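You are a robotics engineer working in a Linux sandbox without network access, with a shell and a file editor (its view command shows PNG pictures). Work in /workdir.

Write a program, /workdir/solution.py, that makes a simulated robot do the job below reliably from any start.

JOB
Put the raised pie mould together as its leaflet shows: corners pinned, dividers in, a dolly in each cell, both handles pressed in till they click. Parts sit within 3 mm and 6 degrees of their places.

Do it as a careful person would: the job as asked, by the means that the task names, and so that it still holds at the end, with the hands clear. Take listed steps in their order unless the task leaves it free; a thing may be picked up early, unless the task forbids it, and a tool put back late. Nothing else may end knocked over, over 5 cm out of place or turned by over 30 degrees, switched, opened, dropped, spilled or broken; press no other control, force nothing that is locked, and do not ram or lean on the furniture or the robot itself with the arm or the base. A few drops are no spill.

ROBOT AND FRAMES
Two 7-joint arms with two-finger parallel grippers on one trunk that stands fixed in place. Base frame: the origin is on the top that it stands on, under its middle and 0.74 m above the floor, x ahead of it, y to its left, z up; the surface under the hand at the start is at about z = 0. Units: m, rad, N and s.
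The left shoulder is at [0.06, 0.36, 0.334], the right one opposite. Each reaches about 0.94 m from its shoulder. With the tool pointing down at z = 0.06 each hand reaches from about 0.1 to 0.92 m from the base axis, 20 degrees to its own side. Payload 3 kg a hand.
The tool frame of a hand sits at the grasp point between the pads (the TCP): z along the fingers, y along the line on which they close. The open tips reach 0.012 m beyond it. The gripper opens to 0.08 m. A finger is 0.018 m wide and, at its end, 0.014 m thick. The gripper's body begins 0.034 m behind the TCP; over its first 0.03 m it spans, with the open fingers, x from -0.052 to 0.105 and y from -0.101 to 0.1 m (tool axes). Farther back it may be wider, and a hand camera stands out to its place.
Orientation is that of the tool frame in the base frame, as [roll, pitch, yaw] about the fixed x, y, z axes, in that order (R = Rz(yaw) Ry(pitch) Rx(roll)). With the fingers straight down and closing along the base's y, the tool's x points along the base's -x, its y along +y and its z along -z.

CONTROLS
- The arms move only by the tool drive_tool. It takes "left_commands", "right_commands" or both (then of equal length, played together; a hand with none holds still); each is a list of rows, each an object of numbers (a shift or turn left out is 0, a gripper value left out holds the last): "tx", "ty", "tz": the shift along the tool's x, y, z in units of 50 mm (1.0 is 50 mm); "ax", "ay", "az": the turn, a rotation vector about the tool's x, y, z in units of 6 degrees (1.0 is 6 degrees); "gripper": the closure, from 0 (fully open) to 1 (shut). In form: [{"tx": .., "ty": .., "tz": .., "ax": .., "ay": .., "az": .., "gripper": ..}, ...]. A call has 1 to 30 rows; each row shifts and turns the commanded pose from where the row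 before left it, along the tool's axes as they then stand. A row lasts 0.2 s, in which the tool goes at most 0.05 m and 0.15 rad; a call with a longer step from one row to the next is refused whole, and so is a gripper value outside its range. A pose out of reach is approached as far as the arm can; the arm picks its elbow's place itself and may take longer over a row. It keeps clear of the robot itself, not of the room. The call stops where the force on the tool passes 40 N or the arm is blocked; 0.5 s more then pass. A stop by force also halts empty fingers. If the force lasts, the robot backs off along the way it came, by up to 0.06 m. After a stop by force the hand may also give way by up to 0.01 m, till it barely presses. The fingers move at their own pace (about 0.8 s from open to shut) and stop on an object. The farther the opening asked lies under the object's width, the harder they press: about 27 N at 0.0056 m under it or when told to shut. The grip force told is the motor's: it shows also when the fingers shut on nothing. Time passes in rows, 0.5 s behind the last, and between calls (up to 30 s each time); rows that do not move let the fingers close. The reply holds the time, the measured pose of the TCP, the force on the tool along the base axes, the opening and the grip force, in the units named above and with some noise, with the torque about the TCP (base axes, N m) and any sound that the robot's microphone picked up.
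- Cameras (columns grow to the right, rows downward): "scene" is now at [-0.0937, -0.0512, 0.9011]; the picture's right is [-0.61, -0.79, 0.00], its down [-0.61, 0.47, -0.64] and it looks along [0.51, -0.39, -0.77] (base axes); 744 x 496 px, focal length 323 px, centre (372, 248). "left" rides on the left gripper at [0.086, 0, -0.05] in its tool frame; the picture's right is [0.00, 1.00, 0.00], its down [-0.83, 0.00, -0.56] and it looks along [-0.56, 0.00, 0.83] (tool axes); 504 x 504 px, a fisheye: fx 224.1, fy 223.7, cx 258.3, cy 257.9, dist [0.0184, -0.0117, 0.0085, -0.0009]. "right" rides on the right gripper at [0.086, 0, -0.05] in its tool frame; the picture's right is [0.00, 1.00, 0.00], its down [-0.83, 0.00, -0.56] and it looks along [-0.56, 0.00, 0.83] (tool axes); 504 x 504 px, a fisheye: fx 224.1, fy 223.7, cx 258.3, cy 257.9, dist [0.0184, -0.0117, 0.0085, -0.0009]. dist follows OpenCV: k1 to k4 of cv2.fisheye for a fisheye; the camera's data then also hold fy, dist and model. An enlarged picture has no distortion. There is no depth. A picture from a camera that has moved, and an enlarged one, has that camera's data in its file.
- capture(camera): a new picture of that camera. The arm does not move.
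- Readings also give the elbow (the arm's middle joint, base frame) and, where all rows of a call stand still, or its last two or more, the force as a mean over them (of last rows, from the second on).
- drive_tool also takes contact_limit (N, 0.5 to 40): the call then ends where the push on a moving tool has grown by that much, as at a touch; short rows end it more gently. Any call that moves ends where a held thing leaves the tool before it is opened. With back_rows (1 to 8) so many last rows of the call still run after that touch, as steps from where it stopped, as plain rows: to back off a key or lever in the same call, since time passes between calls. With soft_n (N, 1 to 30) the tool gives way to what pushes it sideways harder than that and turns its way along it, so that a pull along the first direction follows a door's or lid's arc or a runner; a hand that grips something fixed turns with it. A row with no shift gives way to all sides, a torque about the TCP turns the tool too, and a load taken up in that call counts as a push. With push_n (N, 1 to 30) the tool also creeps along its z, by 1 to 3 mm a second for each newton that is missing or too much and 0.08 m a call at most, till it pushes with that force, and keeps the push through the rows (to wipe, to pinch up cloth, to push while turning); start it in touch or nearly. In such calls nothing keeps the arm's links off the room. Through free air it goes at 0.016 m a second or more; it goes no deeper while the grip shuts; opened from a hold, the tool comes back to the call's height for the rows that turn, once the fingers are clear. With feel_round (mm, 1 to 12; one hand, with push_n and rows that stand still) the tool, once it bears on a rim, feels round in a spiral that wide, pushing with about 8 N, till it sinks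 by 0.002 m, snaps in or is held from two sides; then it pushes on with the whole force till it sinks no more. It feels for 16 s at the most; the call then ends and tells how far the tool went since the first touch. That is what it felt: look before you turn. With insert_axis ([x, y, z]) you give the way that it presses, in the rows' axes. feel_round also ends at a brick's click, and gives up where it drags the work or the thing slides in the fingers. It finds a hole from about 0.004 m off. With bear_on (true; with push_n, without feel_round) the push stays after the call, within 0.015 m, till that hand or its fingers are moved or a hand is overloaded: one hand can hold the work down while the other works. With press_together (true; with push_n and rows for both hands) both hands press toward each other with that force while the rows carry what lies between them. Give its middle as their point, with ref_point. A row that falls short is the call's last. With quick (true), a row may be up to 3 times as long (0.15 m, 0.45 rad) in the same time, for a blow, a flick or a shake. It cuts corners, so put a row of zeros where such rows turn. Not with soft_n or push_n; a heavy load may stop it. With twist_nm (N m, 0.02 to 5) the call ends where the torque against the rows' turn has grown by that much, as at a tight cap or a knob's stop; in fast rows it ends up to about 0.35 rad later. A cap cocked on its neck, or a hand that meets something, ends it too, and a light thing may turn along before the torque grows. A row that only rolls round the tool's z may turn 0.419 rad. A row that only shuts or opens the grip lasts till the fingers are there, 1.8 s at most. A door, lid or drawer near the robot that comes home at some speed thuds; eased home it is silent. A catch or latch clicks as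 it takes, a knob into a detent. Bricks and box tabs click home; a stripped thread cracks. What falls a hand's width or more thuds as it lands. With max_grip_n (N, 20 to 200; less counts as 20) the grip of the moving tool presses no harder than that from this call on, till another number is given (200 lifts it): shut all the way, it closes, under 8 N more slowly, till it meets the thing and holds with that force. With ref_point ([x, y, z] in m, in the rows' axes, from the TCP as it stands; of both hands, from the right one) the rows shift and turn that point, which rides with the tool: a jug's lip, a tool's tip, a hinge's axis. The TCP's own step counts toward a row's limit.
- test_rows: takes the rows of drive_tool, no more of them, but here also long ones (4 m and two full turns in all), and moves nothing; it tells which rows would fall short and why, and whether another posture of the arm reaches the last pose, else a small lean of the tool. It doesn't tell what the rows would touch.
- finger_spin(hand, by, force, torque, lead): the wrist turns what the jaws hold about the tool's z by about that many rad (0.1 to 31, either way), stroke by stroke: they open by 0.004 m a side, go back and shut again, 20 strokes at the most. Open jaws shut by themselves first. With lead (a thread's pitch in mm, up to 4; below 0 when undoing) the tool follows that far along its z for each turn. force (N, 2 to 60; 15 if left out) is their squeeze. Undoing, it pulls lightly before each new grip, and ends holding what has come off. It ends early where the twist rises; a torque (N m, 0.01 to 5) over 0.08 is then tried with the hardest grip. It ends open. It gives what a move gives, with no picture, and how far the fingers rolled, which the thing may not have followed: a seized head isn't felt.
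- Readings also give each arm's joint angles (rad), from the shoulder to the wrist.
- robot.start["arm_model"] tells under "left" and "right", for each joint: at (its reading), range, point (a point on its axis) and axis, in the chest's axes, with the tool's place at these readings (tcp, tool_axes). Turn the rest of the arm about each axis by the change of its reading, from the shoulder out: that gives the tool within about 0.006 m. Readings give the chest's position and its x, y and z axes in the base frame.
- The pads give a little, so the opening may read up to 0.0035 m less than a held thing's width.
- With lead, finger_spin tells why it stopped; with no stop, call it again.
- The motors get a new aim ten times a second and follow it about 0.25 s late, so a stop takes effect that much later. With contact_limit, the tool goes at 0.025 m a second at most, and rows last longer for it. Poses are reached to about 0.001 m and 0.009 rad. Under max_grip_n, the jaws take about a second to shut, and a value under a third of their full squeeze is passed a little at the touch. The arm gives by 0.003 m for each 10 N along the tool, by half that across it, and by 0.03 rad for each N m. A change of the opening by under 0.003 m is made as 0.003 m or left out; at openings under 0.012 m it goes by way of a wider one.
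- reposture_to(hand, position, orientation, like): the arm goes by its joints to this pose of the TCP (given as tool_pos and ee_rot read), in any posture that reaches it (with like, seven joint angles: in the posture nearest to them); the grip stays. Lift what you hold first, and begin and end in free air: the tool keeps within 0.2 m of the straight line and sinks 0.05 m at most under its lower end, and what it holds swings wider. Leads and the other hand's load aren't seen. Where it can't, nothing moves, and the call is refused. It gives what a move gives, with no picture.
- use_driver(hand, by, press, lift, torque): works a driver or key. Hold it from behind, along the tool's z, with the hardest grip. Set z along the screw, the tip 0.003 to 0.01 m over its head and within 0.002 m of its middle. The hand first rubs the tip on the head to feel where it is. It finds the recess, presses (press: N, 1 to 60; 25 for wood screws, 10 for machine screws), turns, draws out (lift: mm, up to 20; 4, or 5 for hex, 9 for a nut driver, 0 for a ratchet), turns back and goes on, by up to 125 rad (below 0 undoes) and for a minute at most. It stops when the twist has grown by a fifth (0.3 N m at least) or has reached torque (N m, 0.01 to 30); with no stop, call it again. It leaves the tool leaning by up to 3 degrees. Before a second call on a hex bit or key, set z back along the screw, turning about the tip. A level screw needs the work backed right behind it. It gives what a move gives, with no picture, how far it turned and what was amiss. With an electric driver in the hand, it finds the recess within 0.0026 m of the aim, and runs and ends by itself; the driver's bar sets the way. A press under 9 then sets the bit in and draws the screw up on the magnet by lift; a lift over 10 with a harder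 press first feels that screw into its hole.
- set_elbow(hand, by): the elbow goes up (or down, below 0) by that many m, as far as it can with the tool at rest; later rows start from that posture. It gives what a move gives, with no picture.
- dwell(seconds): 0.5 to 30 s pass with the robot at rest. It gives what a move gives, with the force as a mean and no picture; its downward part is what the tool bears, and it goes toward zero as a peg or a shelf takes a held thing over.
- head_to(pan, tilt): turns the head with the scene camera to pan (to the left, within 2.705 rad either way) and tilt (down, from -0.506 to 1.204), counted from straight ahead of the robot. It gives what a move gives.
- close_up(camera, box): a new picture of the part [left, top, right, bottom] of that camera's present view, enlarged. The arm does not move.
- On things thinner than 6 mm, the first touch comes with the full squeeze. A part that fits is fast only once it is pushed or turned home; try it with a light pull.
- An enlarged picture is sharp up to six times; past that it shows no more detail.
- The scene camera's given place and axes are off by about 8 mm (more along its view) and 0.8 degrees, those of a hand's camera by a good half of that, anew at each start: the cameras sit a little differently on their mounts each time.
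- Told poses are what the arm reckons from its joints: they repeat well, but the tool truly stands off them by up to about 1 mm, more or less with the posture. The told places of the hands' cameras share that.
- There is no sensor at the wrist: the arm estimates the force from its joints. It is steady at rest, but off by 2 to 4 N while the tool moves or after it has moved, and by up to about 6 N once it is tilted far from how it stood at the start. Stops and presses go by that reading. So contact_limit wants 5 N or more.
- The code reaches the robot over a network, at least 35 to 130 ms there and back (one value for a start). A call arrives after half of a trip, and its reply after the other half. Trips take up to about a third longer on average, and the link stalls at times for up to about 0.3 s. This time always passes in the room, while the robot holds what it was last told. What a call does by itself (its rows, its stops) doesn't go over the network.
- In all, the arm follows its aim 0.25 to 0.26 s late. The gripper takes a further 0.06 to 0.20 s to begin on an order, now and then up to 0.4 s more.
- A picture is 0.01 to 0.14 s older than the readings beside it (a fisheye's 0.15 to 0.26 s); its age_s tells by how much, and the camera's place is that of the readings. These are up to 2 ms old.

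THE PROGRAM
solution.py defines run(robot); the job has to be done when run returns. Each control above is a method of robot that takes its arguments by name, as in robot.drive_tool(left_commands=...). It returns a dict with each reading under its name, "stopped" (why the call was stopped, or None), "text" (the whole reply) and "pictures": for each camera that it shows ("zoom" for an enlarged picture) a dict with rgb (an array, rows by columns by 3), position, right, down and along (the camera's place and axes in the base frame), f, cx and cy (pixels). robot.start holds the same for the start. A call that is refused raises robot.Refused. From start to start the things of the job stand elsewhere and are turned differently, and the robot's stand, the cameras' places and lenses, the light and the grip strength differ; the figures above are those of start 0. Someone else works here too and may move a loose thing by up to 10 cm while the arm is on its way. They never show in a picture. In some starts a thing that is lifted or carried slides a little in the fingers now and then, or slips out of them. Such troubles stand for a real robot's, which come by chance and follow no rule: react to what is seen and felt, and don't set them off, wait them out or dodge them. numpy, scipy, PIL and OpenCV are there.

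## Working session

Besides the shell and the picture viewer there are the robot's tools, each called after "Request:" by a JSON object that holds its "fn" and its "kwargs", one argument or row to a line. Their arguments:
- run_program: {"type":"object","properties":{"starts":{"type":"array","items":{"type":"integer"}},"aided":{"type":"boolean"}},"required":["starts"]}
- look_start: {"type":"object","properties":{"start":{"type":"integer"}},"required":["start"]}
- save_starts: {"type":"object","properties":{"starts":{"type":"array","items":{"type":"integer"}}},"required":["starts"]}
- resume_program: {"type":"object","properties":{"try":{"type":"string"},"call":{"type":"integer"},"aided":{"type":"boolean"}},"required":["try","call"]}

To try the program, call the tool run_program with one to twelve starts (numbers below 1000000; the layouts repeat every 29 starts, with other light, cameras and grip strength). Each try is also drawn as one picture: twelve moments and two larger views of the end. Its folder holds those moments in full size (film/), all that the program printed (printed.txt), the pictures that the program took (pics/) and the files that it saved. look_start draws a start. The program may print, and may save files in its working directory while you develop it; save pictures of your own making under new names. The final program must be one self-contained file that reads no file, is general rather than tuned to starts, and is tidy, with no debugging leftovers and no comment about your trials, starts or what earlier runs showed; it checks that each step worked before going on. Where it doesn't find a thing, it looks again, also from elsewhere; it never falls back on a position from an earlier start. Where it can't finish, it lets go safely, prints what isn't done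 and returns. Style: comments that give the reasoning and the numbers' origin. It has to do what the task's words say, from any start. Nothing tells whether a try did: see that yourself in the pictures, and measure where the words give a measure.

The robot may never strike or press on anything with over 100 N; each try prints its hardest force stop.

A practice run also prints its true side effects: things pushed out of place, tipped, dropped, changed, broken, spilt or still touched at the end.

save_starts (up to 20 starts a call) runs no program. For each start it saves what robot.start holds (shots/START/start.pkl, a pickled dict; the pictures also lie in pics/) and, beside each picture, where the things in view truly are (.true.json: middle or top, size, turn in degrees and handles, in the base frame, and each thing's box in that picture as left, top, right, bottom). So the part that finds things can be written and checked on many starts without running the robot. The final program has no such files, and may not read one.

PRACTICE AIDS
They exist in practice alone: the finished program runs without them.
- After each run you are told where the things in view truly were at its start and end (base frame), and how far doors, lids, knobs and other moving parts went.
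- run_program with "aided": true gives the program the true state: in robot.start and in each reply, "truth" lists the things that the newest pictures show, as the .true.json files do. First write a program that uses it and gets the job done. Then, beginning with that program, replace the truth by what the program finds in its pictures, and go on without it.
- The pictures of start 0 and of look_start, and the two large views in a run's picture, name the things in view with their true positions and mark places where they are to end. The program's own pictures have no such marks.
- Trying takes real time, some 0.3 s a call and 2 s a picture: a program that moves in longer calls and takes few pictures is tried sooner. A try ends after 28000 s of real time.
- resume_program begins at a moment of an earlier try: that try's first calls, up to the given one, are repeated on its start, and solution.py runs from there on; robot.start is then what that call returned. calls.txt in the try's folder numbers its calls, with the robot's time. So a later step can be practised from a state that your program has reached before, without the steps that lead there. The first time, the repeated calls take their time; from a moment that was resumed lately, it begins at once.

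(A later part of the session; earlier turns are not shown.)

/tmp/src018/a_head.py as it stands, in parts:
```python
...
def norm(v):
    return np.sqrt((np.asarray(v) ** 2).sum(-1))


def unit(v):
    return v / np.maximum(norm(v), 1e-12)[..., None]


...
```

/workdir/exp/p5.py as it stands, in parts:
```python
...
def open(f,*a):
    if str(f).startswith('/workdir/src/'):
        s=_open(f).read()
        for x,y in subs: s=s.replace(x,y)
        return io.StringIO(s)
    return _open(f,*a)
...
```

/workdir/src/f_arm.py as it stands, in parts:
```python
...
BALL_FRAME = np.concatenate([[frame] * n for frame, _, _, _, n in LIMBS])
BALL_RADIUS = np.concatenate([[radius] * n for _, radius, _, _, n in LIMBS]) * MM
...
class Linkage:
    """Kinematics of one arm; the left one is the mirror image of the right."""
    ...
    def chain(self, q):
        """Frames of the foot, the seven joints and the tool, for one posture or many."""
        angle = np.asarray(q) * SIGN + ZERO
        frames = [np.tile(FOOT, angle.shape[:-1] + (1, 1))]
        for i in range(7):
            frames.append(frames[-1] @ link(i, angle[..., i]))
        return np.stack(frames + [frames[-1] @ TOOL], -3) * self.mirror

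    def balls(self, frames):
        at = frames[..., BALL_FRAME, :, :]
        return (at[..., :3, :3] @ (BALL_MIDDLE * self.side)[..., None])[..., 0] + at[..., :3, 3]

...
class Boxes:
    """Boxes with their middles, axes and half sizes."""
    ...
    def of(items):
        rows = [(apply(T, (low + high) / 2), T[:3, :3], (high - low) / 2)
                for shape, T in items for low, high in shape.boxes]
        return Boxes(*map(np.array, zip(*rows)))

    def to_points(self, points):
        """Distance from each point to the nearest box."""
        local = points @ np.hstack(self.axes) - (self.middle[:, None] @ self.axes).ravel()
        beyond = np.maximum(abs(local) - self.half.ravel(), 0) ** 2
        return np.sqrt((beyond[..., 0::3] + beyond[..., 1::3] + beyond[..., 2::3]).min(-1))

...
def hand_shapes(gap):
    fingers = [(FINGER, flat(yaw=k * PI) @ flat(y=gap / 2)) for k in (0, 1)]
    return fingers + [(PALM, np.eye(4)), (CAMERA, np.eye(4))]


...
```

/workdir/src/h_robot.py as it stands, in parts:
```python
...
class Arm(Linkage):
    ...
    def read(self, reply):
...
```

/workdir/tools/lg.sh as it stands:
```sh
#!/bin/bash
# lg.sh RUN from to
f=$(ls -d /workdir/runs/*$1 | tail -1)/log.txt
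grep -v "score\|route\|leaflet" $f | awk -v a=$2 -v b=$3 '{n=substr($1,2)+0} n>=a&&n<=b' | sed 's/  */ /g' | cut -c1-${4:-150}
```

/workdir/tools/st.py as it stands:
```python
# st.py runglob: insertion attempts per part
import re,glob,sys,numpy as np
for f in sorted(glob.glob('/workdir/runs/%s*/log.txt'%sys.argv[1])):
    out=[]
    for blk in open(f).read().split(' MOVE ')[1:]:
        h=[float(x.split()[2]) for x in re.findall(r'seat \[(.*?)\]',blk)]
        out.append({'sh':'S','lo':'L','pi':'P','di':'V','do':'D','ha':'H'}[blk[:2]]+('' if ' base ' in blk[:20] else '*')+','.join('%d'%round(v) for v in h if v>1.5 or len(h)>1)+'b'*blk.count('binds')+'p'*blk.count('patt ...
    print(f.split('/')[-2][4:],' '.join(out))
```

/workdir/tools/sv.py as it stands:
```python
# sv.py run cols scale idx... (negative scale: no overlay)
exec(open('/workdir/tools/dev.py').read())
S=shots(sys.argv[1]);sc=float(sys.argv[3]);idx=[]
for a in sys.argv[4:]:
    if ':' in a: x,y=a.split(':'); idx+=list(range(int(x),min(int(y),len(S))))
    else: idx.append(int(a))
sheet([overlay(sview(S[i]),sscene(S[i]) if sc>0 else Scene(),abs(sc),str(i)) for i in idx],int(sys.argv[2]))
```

```bash
cd /workdir && grep -h refused runs/019*/log.txt | cut -c1-50 | sed 's/^\[[0-9]*\]//' | cut -c1-42| sort | uniq -c; python exp/r1.py | cut -c1-200; grep -i refus runs/019_start108/calls.txt | head -3 | cut -c1-600
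```

```text
     17  refused it found no way there; nothing [ 
     13  refused it found no way there; nothing [-
016_start40/l [112] off posture [-0.055 -0.012  0.105  0.029 -0.138  0.01   0.185]
016_start42/l [98] off posture [ 0.682 -0.594  0.129  0.063 -0.486 -0.306  0.605]
016_start48/l [19] off posture [ 0.021 -0.047 -0.006  0.035 -0.113  0.045  0.144]
016_start48/l [19] off posture [ 0.034  0.04   0.015  0.034 -0.172 -0.021  0.203]
016_start48/l [24] off posture [ 0.007 -0.023 -0.053  0.04   0.203 -0.004 -0.236]
016_start48/l [24] off posture [ 0.035 -0.092 -0.123  0.021  0.226 -0.022 -0.282]
016_start48/l [35] off posture [-0.032 -0.004 -0.001  0.016  0.151 -0.    -0.163]
016_start48/l [49] off posture [ 0.703  0.339 -0.472  0.036 -1.387 -0.117  0.978]
016_start49/l [45] off posture [-0.313 -0.36   0.233 -0.133  0.675  0.391 -0.567]
016_start49/l [123] off posture [-0.047 -0.052  0.071  0.023 -0.141 -0.032  0.152]
016_start49/l [123] off posture [-0.038 -0.034  0.063  0.019 -0.105 -0.014  0.123]
016_start49/l [126] off posture [ 0.033 -0.001 -0.012  0.031 -0.142  0.006  0.164]
016_start53/l [126] off posture [-0.015 -0.02   0.045  0.02  -0.118  0.014  0.161]
016_start81/l [106] off posture [ 0.011 -0.009  0.008  0.029 -0.15   0.012  0.168]
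018_start101/ [94] off posture [-0.015  0.014  0.067  0.028 -0.16   0.001  0.209]
018_start107/ [20] off posture [ 0.059  0.016 -0.002  0.017 -0.151 -0.012  0.166]
018_start107/ [38] off posture [-0.23  -0.345  0.213 -0.094  0.487  0.354 -0.379]
018_start107/ [41] off posture [ 0.024 -0.019  0.099  0.078 -0.429  0.018  0.549]
018_start108/ [101] off posture [ 0.061 -0.008 -0.084  0.023  0.108  0.014 -0.137]
018_start108/ [103] off posture [-0.084 -0.015  0.031  0.02   0.147 -0.007 -0.187]
018_start108/ [107] off posture [-0.    -0.007 -0.043  0.024  0.128  0.008 -0.174]
018_start108/ [107] off posture [-0.054 -0.013  0.007  0.03   0.134  0.008 -0.181]
018_start108/ [107] off posture [-0.148 -0.029  0.022  0.046  0.211  0.011 -0.319]
018_start108/ [113] off posture [-0.047  0.    -0.004  0.022  0.111 -0.002 -0.152]
018_start108/ [113] off posture [-0.085 -0.008  0.032  0.031  0.149  0.002 -0.194]
018_start108/ [113] off posture [-0.092 -0.005  0.052  0.023  0.107 -0.    -0.15 ]
018_start108/ [113] off posture [-0.116 -0.064 -0.069  0.061  0.24   0.004 -0.344]
018_start108/ [115] off posture [-0.067  0.01   0.06  -0.037 -0.114 -0.029  0.134]
018_start108/ [119] off posture [-0.059 -0.004  0.023  0.02   0.091  0.001 -0.127]
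018_start108/ [119] off posture [ 0.008 -0.003 -0.04   0.018  0.085  0.003 -0.121]
018_start108/ [119] off posture [ 0.036 -0.007 -0.083  0.026  0.124  0.004 -0.169]
018_start108/ [119] off posture [ 0.028 -0.026 -0.169  0.046  0.234  0.004 -0.336]
018_start108/ [121] off posture [-0.001  0.01   0.037 -0.022 -0.089 -0.006  0.125]
018_start108/ [125] off posture [ 0.063 -0.01  -0.099  0.022  0.087  0.009 -0.126]
018_start108/ [125] off posture [-0.008 -0.014 -0.04   0.032  0.132  0.009 -0.178]
018_start108/ [125] off posture [-0.063 -0.068 -0.141  0.06   0.243  0.028 -0.31 ]
018_start108/ [125] off posture [-0.046 -0.039 -0.065  0.041  0.155  0.014 -0.2  ]
018_start108/ [125] off posture [-0.029 -0.036 -0.073  0.031  0.122  0.009 -0.157]
018_start108/ [125] off posture [-0.039 -0.036 -0.068  0.032  0.13   0.009 -0.168]
018_start108/ [125] off posture [-0.056 -0.067 -0.131  0.064  0.245  0.022 -0.311]
018_start113/ [229] off posture [-0.014 -0.007  0.049  0.027 -0.119  0.006  0.154]
018_start96/l [21] off posture [-0.192  0.009  0.221 -0.032 -0.149 -0.002  0.161]
018_start96/l [64] off posture [-0.251  0.204  0.009 -0.016  0.219 -0.213  0.045]
018_start96/l [94] off posture [-0.155  0.017  0.044 -0.007 -0.116 -0.001  0.229]
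018_start96/l [94] off posture [-0.058  0.014 -0.068 -0.007 -0.082 -0.002  0.176]
018_start96/l [94] off posture [-0.06   0.012 -0.056 -0.004 -0.116 -0.008  0.229]
018_start96/l [94] off posture [-0.064  0.002  0.004  0.007 -0.097 -0.005  0.175]
018_start96/l [94] off posture [-0.133  0.005  0.058 -0.007 -0.053 -0.004  0.113]
019_start108/ [15] off posture [-1.674  0.844  0.025  0.15   0.577  1.449  0.587]
019_start108/ [15] off posture [ 1.107  0.491  0.571 -0.069 -1.088 -0.855 -0.268]
019_start113/ [93] off posture [-0.186  0.013  0.143 -0.033  0.153  0.08  -0.158]
019_start113/ [93] off posture [-0.006  0.01  -0.004 -0.03   0.121 -0.006 -0.127]
299 10
dev 0.00 sink 0.000 dq 0.0 body 0.031 b8 wrist 0.040 016_start48/l [-1.9 -0.4  2.4  2.8  2.4 -0.4 -3.3] [-1.9 -0.4  2.4  2.8  2.5 -0.4 -3.4]
dev 0.00 sink 0.000 dq 0.0 body 0.030 b8 wrist 0.043 016_start48/l [-2.  -0.4  2.4  2.8  2.5 -0.4 -3.4] [-2.  -0.4  2.4  2.8  2.5 -0.4 -3.4]
dev 0.00 sink 0.000 dq 0.0 body 0.030 b8 wrist 0.044 016_start48/l [-2.  -0.4  2.4  2.8  2.5 -0.4 -3.4] [-2.  -0.4  2.4  2.8  2.5 -0.4 -3.4]
dev 0.00 sink 0.000 dq 0.0 body 0.029 b5 wrist 0.052 018_start108/ [-0.7 -0.   0.   3.  -2.3 -0.1  1.5] [-0.6 -0.   0.   3.  -2.3 -0.1  1.6]
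dev 0.00 sink 0.000 dq 0.0 body 0.030 b8 wrist 0.044 016_start48/l [-2.  -0.4  2.4  2.8  2.5 -0.4 -3.4] [-2.  -0.4  2.4  2.8  2.5 -0.4 -3.4]
dev 0.00 sink 0.000 dq 0.0 body 0.030 b8 wrist 0.040 016_start48/l [-1.9 -0.4  2.4  2.8  2.4 -0.4 -3.3] [-2.  -0.4  2.4  2.8  2.5 -0.4 -3.4]
dev 0.00 sink 0.000 dq 0.1 body 0.026 b5 wrist 0.031 018_start96/l [-0.  -0.  -0.4  3.   2.3 -0.1 -2.1] [ 0.  -0.  -0.4  3.   2.3 -0.  -2.2]
dev 0.00 sink 0.000 dq 0.1 body 0.025 b5 wrist 0.028 018_start96/l [-0.  -0.  -0.4  3.   2.3 -0.1 -2.1] [ 0.  -0.  -0.4  3.   2.3 -0.1 -2.2]
dev 0.00 sink 0.000 dq 0.1 body 0.033 b5 wrist 0.089 016_start67/l [-0.6  0.1  0.   2.8 -2.6 -0.3 -2.6] [-0.6  0.1  0.1  2.8 -2.6 -0.3 -2.5]
dev 0.00 sink 0.000 dq 0.1 body 0.028 b5 wrist 0.044 016_start48/l [-2.  -0.4  2.4  2.8  2.5 -0.4 -3.4] [-2.  -0.4  2.5  2.8  2.5 -0.4 -3.4]
dev 0.00 sink 0.000 dq 0.1 body 0.028 b5 wrist 0.044 016_start48/l [-2.  -0.4  2.4  2.8  2.5 -0.4 -3.4] [-2.  -0.4  2.5  2.8  2.5 -0.4 -3.4]
dev 0.00 sink 0.000 dq 0.1 body 0.030 b5 wrist 0.092 016_start67/l [-0.5  0.1 -0.   2.8 -2.6 -0.4 -2.5] [-0.6  0.1  0.   2.8 -2.6 -0.4 -2.5]
dev 0.00 sink 0.000 dq 0.1 body 0.027 b5 wrist 0.026 018_start96/l [-0.  -0.  -0.4  3.   2.3 -0.1 -2.1] [ 0.  -0.  -0.4  3.   2.3 -0.1 -2.2]
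dev 0.00 sink 0.000 dq 0.1 body 0.024 b5 wrist 0.088 016_start48/l [-0.7  0.  -0.   2.8 -2.6 -0.4 -2.6] [-0.7  0.1 -0.   2.8 -2.7 -0.4 -2.6]
[0.    0.    0.    0.    0.038]
```

```bash
cd /workdir && cat > exp/r2.py <<'E'
exec(open('/workdir/tools/dev.py').read())
L=Linkage('right')
for f in sorted(glob.glob('/workdir/runs/%s_*/log.txt'%sys.argv[1])):
    for l in open(f):
        if ' refused' in l:
            a,b=(np.array(x.split(),float) for x in re.findall(r'\[([^\]]*)\]',l)[1:3])
            Q=np.linspace(a,b,40);F=L.chain(Q);P=F[:,8,:3,3];d=unit(P[-1]-P[0]);t=np.clip((P-P[0])@d,0,norm(P[-1]-P[0]))
            B=L.balls(F);loc=(B-F[:,8,None,:3,3])@F[:,8,:3,:3]
            body=(Boxes.of(hand_shapes(0)[2:]).to_points(loc[:,:-9])-BALL_RADIUS[:-9]);W=(norm(B[:,-12:,None]-B[:,None,BALL_FRAME<=2])-BALL_RADIUS[-12:,None]-BALL_RADIUS[BALL_FRAME<=2]).min()
            print(f[23:26],l.split()[0],'dev %.2f sync %.2f sink %.3f body %.3f b%d wr %.3f zmax %.2f'%(norm(P-P[0]-t[:,None]*d).max(),norm(P-np.linspace(P[0],P[-1],40)).max(),min(P[0,2],P[-1,2])-P[:,2].min(),body.min(),body.min(0).argmin(),W,P[:,2].max()),' '.join('%.1f'%v for v in a),'>',' '.join('%.1f'%v for v in b))
E
python exp/r2.py 019
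```

```text
100 [15] dev 0.15 sync 0.25 sink 0.011 body 0.058 b36 wr 0.101 zmax 0.63 1.0 -0.4 -0.1 2.8 -0.5 1.4 -0.4 > 1.9 0.3 -2.2 2.3 2.3 2.0 -0.3
100 [15] dev 0.10 sync 0.11 sink 0.000 body 0.058 b36 wr 0.196 zmax 0.63 1.3 -0.0 -1.0 2.5 0.9 1.7 -0.4 > 1.9 0.3 -2.2 2.3 2.3 2.0 -0.3
100 [21] dev 0.12 sync 0.12 sink 0.004 body 0.076 b36 wr 0.137 zmax 0.39 1.0 -0.3 -0.5 2.7 -0.4 0.8 -0.7 > 1.3 0.2 -2.0 2.1 -0.2 1.3 -1.0
100 [21] dev 0.04 sync 0.04 sink 0.000 body 0.076 b36 wr 0.197 zmax 0.39 1.1 -0.0 -1.2 2.4 -0.3 1.0 -0.9 > 1.3 0.2 -2.0 2.1 -0.2 1.3 -1.0
104 [97] dev 0.08 sync 0.11 sink 0.014 body 0.072 b36 wr 0.085 zmax 0.39 1.1 0.3 -1.7 2.1 0.0 0.5 -0.6 > 1.0 -1.4 -1.3 2.7 -0.9 1.9 -2.2
104 [97] dev 0.04 sync 0.04 sink 0.000 body 0.074 b36 wr 0.174 zmax 0.39 1.1 0.3 -1.7 2.1 0.0 0.5 -0.6 > 1.1 -0.6 -1.5 2.4 -0.4 1.2 -1.4
104 [97] dev 0.01 sync 0.01 sink 0.000 body 0.087 b36 wr 0.218 zmax 0.39 1.1 0.3 -1.7 2.1 0.0 0.5 -0.6 > 1.1 -0.2 -1.6 2.3 -0.2 0.8 -1.0
104 [115] dev 0.14 sync 0.18 sink 0.000 body 0.087 b36 wr 0.070 zmax 0.33 0.7 -1.0 -1.5 2.4 -1.1 1.1 -0.4 > -0.5 -0.2 -0.4 2.8 -2.4 0.1 1.2
106 [36] dev 0.23 sync 0.23 sink 0.000 body 0.086 b36 wr 0.119 zmax 0.35 -0.5 -0.3 1.1 2.4 -2.0 -0.4 -1.8 > 0.0 -0.3 -0.3 2.8 -0.2 1.1 -0.2
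106 [36] dev 0.07 sync 0.07 sink 0.000 body 0.090 b36 wr 0.119 zmax 0.35 -0.5 -0.3 1.1 2.4 -2.0 -0.4 -1.8 > -0.3 -0.3 0.4 2.6 -1.1 0.4 -1.0
106 [36] dev 0.02 sync 0.02 sink 0.000 body 0.092 b36 wr 0.125 zmax 0.34 -0.5 -0.3 1.1 2.4 -2.0 -0.4 -1.8 > -0.4 -0.3 0.8 2.5 -1.6 -0.0 -1.4
107 [20] dev 0.14 sync 0.16 sink 0.004 body 0.099 b36 wr 0.147 zmax 0.61 -0.7 0.9 1.5 2.3 -1.1 0.9 -3.0 > -0.3 -0.5 0.5 2.0 -2.0 -0.3 -2.6
107 [20] dev 0.04 sync 0.04 sink 0.000 body 0.099 b36 wr 0.180 zmax 0.61 -0.5 0.2 1.0 2.2 -1.5 0.2 -2.8 > -0.3 -0.5 0.5 2.0 -2.0 -0.3 -2.6
107 [29] dev 0.08 sync 0.09 sink 0.008 body 0.084 b36 wr 0.169 zmax 0.22 -0.6 0.9 1.4 2.1 -1.0 1.4 -0.0 > -0.3 0.2 0.9 2.3 -2.1 -0.2 -1.8
107 [29] dev 0.02 sync 0.02 sink 0.000 body 0.091 b36 wr 0.169 zmax 0.22 -0.4 0.5 1.1 2.2 -1.5 0.6 -0.9 > -0.3 0.2 0.9 2.3 -2.1 -0.2 -1.8
108 [15] dev 0.37 sync 0.38 sink 0.001 body 0.046 b5 wr 0.055 zmax 0.83 -1.8 -0.8 -0.4 2.3 2.1 1.2 -1.3 > -0.7 0.1 0.7 2.9 2.8 -0.4 0.1
108 [15] dev 0.17 sync 0.17 sink 0.000 body 0.075 b36 wr 0.269 zmax 1.11 -1.7 -0.7 -0.3 2.3 2.2 1.2 -1.2 > -2.2 -1.3 0.1 1.5 2.4 1.0 -2.4
108 [19] dev 0.19 sync 0.20 sink 0.000 body 0.076 b36 wr 0.094 zmax 0.34 -0.4 -0.2 -0.2 2.2 -0.2 1.4 -0.4 > -0.6 -0.4 0.7 2.9 2.2 -0.3 -0.0
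108 [19] dev 0.02 sync 0.05 sink 0.000 body 0.088 b36 wr 0.094 zmax 0.32 -0.4 -0.3 0.2 2.5 1.0 0.5 -0.2 > -0.6 -0.4 0.7 2.9 2.2 -0.3 -0.0
108 [78] dev 0.05 sync 0.05 sink 0.038 body 0.059 b36 wr 0.146 zmax 0.25 0.8 0.8 -1.9 2.6 0.4 1.7 -1.1 > 1.0 -0.2 -1.7 2.5 0.8 1.6 0.2
108 [84] dev 0.04 sync 0.04 sink 0.002 body 0.096 b36 wr 0.093 zmax 0.32 1.0 0.1 -1.7 2.1 -0.1 1.8 -2.2 > 1.1 -1.3 -1.3 2.6 -0.9 1.8 -2.4
108 [84] dev 0.01 sync 0.01 sink 0.000 body 0.096 b36 wr 0.177 zmax 0.32 1.0 0.1 -1.7 2.1 -0.1 1.8 -2.2 > 1.0 -0.6 -1.5 2.4 -0.5 1.8 -2.3
108 [96] dev 0.08 sync 0.13 sink 0.000 body 0.102 b36 wr 0.055 zmax 0.26 0.5 -0.7 -1.4 2.6 -0.9 0.8 -0.2 > -0.5 -0.1 -0.2 2.8 -2.3 -0.0 1.3
113 [32] dev 0.09 sync 0.10 sink 0.053 body 0.060 b36 wr 0.116 zmax 0.36 1.8 0.4 -1.8 2.5 -0.3 2.2 0.8 > 1.9 -0.3 -0.7 2.2 -0.4 1.8 0.7
113 [42] dev 0.04 sync 0.11 sink 0.018 body 0.059 b36 wr 0.109 zmax 0.34 1.7 1.1 -1.9 2.8 0.9 1.3 -1.1 > 1.3 0.2 -1.1 2.3 -1.0 1.7 -1.1
113 [76] dev 0.05 sync 0.06 sink 0.010 body 0.074 b36 wr 0.184 zmax 0.36 -0.8 -0.3 1.9 2.2 -1.3 1.0 -2.4 > -0.3 0.9 1.5 2.3 0.0 1.2 -1.3
113 [76] dev 0.01 sync 0.02 sink 0.000 body 0.088 b36 wr 0.184 zmax 0.36 -0.8 -0.3 1.9 2.2 -1.3 1.0 -2.4 > -0.5 0.3 1.7 2.2 -0.7 1.1 -1.8
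113 [81] dev 0.08 sync 0.09 sink 0.002 body 0.064 b36 wr 0.132 zmax 0.37 0.1 0.7 1.6 1.8 -0.9 2.1 0.8 > 0.7 -0.4 -0.3 2.8 -0.4 1.0 -0.7
113 [93] dev 0.09 sync 0.09 sink 0.000 body 0.067 b13 wr 0.081 zmax 0.28 0.5 -0.6 0.0 2.9 2.2 -0.4 0.2 > -0.4 -0.4 0.5 2.9 0.7 0.8 0.9
113 [93] dev 0.02 sync 0.02 sink 0.000 body 0.067 b13 wr 0.081 zmax 0.28 0.5 -0.6 0.0 2.9 2.2 -0.4 0.2 > 0.0 -0.5 0.3 2.9 1.4 0.2 0.6
```

```bash
cd /workdir && python tools/st.py 019; for f in runs/019*/log.txt; do grep -A3 "binds" $f | grep -v "^--" | sed 's/  */ /g;s/time: [0-9.]*//' | cut -c1-260; done | head -60
```

```text
start100 S S Lbp!!!!
start104 S S4,3bbp! L2b Lb P9p P8p P9p P11p V V D D! D D Hb H* Hb
start106 S S* S Lb Lbp P! P13,10bbp! P10p P60,12bbp!! V V D D D* D! D Hb H*b H!!!!
start107 S S Lb Lb P9p P9p P11p P9p V V D D D Hb H*b Hb
start108 S S! S Lbp L P8p P10p P10p P9p V V D D D H H
start113 S S L L P9p P9p P9p P9p V V D D D* D H H
start95 S S L!!!!
[24] binds [-1.181 -0.466 4.888] [ 0.8 -0.1 -0.5]
[24] FEEL  right joints allow a turn about the tool's z of: [3.142, -3.316] the right tool went since the first touch: [-0.0011, -0.0027, -0.0019] [ 6. -0.4 5.9]
[24] seat [ 0.528 2.797 -1.811] [ 6. -0.4 5.9]
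[24] eased [ 0.528 2.797 -1.811] [ 5.2 -0.5 5.1]
[21] binds [-0.502 -0.201 3.922] [-0.4 -1.1 -0.7]
[21] FEEL  right joints allow a turn about the tool's z of: [1.92, -3.665] the right tool went since the first touch: [-0.0014, 0.0037, -0.0003] [-5. -5.2 4.2]
[21] seat [3.434 0.994 3.609] [-5. -5.2 4.2]
[21] eased [3.522 0.716 3.508] [-6.1 -3.6 8.3]
[24] binds [-0.604 -0.325 3.666] [ 0.3 -0.5 -1. ]
[24] FEEL  right joints allow a turn about the tool's z of: [1.92, -3.665] the right tool went since the first touch: [-0.001, 0.003, -0.0007] [-4.9 -6.5 5.3]
[24] seat [2.054 0.64 2.658] [-4.9 -6.5 5.3]
[24] eased [2.17 0.638 2.655] [-5.4 -5.5 8.4]
[38] binds [-0.441 0.161 10.572] [-0.6 -1.7 -1.1]
[38] FEEL  right joints allow a turn about the tool's z of: [3.142, -3.491] the right tool went since the first touch: [0.0008, 0.0017, -0.0085] stopped in row 2 (right hand): it sank and bears again, or is held from two sides; the commanded pose is now the me
[38] STOP stopped in row 2 (right hand): it sank and bears again, or is held from two sides; the commanded pose is now the measured one [ 1.2 -3.1 -2.7] 0.004
[38] seat [-1.02 -1.343 1.764] [ 1.2 -3.1 -2.7]
[44] binds [1.658 0.204 5.612] [ 1.4 -2.3 -4.4]
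[44] FEEL  right joints allow a turn about the tool's z of: [2.269, -3.491] the right tool went since the first touch: [-0.0017, 0.0027, -0.0007] [-6.3 -6.1 10.6]
[44] seat [-0.859 2.848 -0.396] [-6.3 -6.1 10.6]
[44] eased [-0.651 2.837 -0.395] [-7.4 -6. 6.8]
[106] binds [ 0.331 -0.164 6.951] [ 0.5 -1.8 -1.6]
[106] FEEL  right joints allow a turn about the tool's z of: [2.967, -4.189] the right tool went since the first touch: [0.0023, 0.0001, -0.0072] stopped in row 2 (right hand): it sank and bears again, or is held from two sides; the commanded pose is now the m
[106] STOP stopped in row 2 (right hand): it sank and bears again, or is held from two sides; the commanded pose is now the measured one [ 0.1 -2.4 1.6] 0.048
[106] seat [ 0.435 2.399 -0.343] [ 0.1 -2.4 1.6]
[118] binds [-0.396 -0.352 7.403] [-0.9 -0.5 -0.5]
[118] HEARD heard: snap 844.5
[118] FEEL  right joints allow a turn about the tool's z of: [0.175, -0.524] the right tool went since the first touch: [0.0015, 0.0006, -0.0083] heard: snap stopped in row 2 (right hand): it sank and bears again, or is held from two sides; the commanded pose 
[118] STOP stopped in row 2 (right hand): it sank and bears again, or is held from two sides; the commanded pose is now the measured one [-2.3 -0.3 -2.3] 0.0472
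[30] binds [-0.351 0.545 9.303] [-0.7 0.3 2.6]
[30] FEEL  right joints allow a turn about the tool's z of: [2.967, -3.491] the right tool went since the first touch: [0.0008, 0.0014, -0.0086] stopped in row 2 (right hand): it sank and bears again, or is held from two sides; the commanded pose is now the me
[30] STOP stopped in row 2 (right hand): it sank and bears again, or is held from two sides; the commanded pose is now the measured one [1.8 1.2 4.3] 0.0039
[30] seat [ 2.996 -0.301 1.18 ] [1.8 1.2 4.3]
[39] binds [-0.266 0.134 7.849] [ 1.1 0.1 -0.5]
[39] FEEL  right joints allow a turn about the tool's z of: [2.269, -3.491] the right tool went since the first touch: [-0.0028, -0.0011, -0.0009] [ 6. -2. 4.3]
[39] seat [-2.072 -0.867 -1.55 ] [ 6. -2. 4.3]
[39] eased [-2.072 -0.869 -1.55 ] [ 6. -1.8 4.6]
[54] binds [ 1.521 0.922 16.014] [0.5 1.1 3.3]
[54] FEEL  right joints allow a turn about the tool's z of: [2.269, -3.491] the right tool went since the first touch: [-0.0009, 0.0004, -0.0022] [ 6. -1.4 8.1]
[54] seat [ 1.646 1.328 13.117] [ 6. -1.4 8.1]
[54] eased [ 1.244 1.429 13.115] [ 5.7 -0.8 8.3]
[57] binds [ 0.841 1.369 15.429] [0.9 1.1 2.8]
[57] FEEL  right joints allow a turn about the tool's z of: [2.269, -3.491] the right tool went since the first touch: [0.0025, 0.0006, -0.0044] [ 3.6 2.4 10.1]
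[57] seat [ 3.532 3.179 10.442] [ 3.6 2.4 10.1]
[57] eased [ 3.65 3.218 10.344] [ 3.6 2.2 10. ]
[74] binds [ 0.552 0.264 75.31 ] [ 0.8 0.4 -0.6]
[74] FEEL  right joints allow a turn about the tool's z of: [2.094, -3.491] the right tool went since the first touch: [-0.0025, -0.0006, -0.015] stopped in row 2 (right hand): it sank and bears again, or is held from two sides; the commanded pose is now the m
[74] STOP stopped in row 2 (right hand): it sank and bears again, or is held from two sides; the commanded pose is now the measured one [-0.4 3.6 2.1] 0.0132
[74] seat [-0.142 -4.459 59.644] [-0.4 3.6 2.1]
[77] binds [ 0.17 0.336 16.707] [0.6 0.7 2.5]
[77] FEEL  right joints allow a turn about the tool's z of: [2.094, -3.491] the right tool went since the first touch: [-0.0031, -0.0063, -0.0043] [-0.8 2.7 5.8]
[77] seat [ 3.765 -2.909 12.256] [-0.8 2.7 5.8]
[77] eased [ 3.765 -2.909 12.256] [-0.9 2.7 5.7]
[134] binds [-0.361 0.65 6.225] [-0.5 1.5 3.4]
[134] FEEL  right joints allow a turn about the tool's z of: [3.142, -4.014] the right tool went since the first touch: [0.0017, 0.0007, -0.0073] stopped in row 2 (right hand): it sank and bears again, or is held from two sides; the commanded pose is now the m
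[134] STOP stopped in row 2 (right hand): it sank and bears again, or is held from two sides; the commanded pose is now the measured one [0.3 1. 5.2] 0.048
[134] seat [-0.663 2.561 -0.872] [0.3 1. 5.2]
[140] binds [ 0.265 -0.38 5.677] [-0.3 2.4 1.3]
[140] FEEL  right joints allow a turn about the tool's z of: [5.585, -2.094] the right tool went since the first touch: [-0.0014, 0.0029, -0.0003] [-3.8 -3. 11.8]
[140] seat [ 3.552 0.269 -0.807] [-3.8 -3. 11.8]
[140] eased [ 3.534 0.172 -0.807] [-5. -0.2 12.3]
```

```bash
cd /workdir && tools/lg.sh 019_start104 15 28 130 | head -50
```

```text
[15] fit short wall [-0.8 0.1 -0.3 7. -3.5 -3.4] sup 0.55 0.56 n 396
[15] miss [0.4 0.2 0.7] lag [-0.3 0.4] [ 2. 5. -2.] [-0.9 -0.4 -3.1]
[15] gap 0.004 [-0.7 -0.5 -2.8]
[15] towed [-6.2 -2.2 -1. ] 0.004 [-0.001 -0. -0.001]
[16] fit base [-1.7 1.5 -0.1 3. 4.3 -6.1] sup 0.73 0.74 n 878
[16] MOVE short wall base [0.09 0. ] cost 4.8 lean 0.80 [ 0.4 -0.5 0.6 2.9 -0.2 1.3 -0.6] [-0.5 -0.3 -0.3 2.8 0.4 1.3 0.5] t 113.5
[17] fit rack [ 1.6 -0.1 -1.3 -3.7 -1.5 4. ] sup 0.63 0.63 n 1295
[18] fit short wall [-1.5 -0. -0.3 -2.5 -0.2 3.2] sup 0.56 0.57 n 402
[18] miss [0.4 0.1 0.5] lag [-0.4 -0. ] [-4. 1. 4.] [-1.4 -2.4 -2.4]
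[18] gap 0.004 [-1.5 -2.2 -2.4]
[19] fit short wall held [ 0.4 0.3 2.5 1.2 1.2 -3.5] sup 0.59 0.60 n 419
[19] fit short wall held [ 0.4 0.2 3.3 -2.2 -0.7 -7. ] sup 0.61 0.61 n 428
[19] fit short wall held [ 1.3 0.2 2.2 -3.7 36.3 -7.3] sup 0.66 0.66 n 422
[20] fit base [ 0.5 -1.2 -0.6 2.3 1.6 -0.1] sup 0.81 0.81 n 730
[21] fit short wall held [ 0.2 0.1 3.5 -1.3 -3.3 -0.5] sup 0.60 0.60 n 429
[21] fit short wall held [ 0.2 0.1 3.7 -1.2 -3.2 -0.4] sup 0.60 0.60 n 434
[21] fit short wall held [ 1.4 0.1 2.3 -2.8 48.2 -1.9] sup 0.63 0.64 n 422
[21] fit base alone [-0.3 0.1 -0.9 -1.4 1.6 2.2] sup 0.53 0.54 n 1002
[21] miss [-0.3 -0.1 -0.4] lag [ 0.5 -0.1] [ 3. -1. -0.] [-0.2 -1.3 -1.5]
[21] binds [-0.502 -0.201 3.922] [-0.4 -1.1 -0.7]
[21] FEEL time: 159.3 right joints allow a turn about the tool's z of: [1.92, -3.665] the right tool went since the first touch: [
[21] seat [3.434 0.994 3.609] [-5. -5.2 4.2]
[21] eased [3.522 0.716 3.508] [-6.1 -3.6 8.3]
[22] fit short wall held [ 1.3 0. 1.1 -3.3 -1.2 -10.4] sup 0.59 0.60 n 414
[22] fit short wall held [ 1.1 0.1 4.1 0.5 -5.8 -2.4] sup 0.61 0.61 n 430
[22] fit short wall held [ 2. 0.1 2.8 -5.6 32.5 -7. ] sup 0.68 0.69 n 421
[23] fit base [ -1.8 2.9 -0.7 2.5 1.8 -21.1] sup 0.79 0.80 n 748
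[24] fit short wall held [ 1.1 0.1 3. -0.8 13.8 0.8] sup 0.57 0.58 n 425
[24] fit short wall held [ 1.1 -0.1 3.5 -3.6 13.1 -6. ] sup 0.58 0.58 n 430
[24] fit short wall held [ 1.8 0.1 3. -1.3 41.7 0.5] sup 0.66 0.66 n 427
[24] fit base alone [-0.5 0.2 -1. -0.8 0.8 2.8] sup 0.52 0.52 n 1016
[24] miss [-0.3 0.3 0. ] lag [-0.3 -0.4] [-2. -1. -2.] [ 0.1 -1.2 -2.5]
[24] binds [-0.604 -0.325 3.666] [ 0.3 -0.5 -1. ]
[24] FEEL time: 191.9 right joints allow a turn about the tool's z of: [1.92, -3.665] the right tool went since the first touch: [
[24] seat [2.054 0.64 2.658] [-4.9 -6.5 5.3]
[24] eased [2.17 0.638 2.655] [-5.4 -5.5 8.4]
[25] fit short wall [ 2.8 1.5 -0.1 -0.8 -0.4 -13.8] sup 0.41 0.42 n 428
[25] patted 0.002732470939338233 [ 0.1 0. -1.4]
[25] TROUBLE the short wall does not sit in its place
```

```bash
cd /workdir && python tools/sv.py 019_start104 3 1.0 18 19 20 23 24 16
```

```text
(no output)
```

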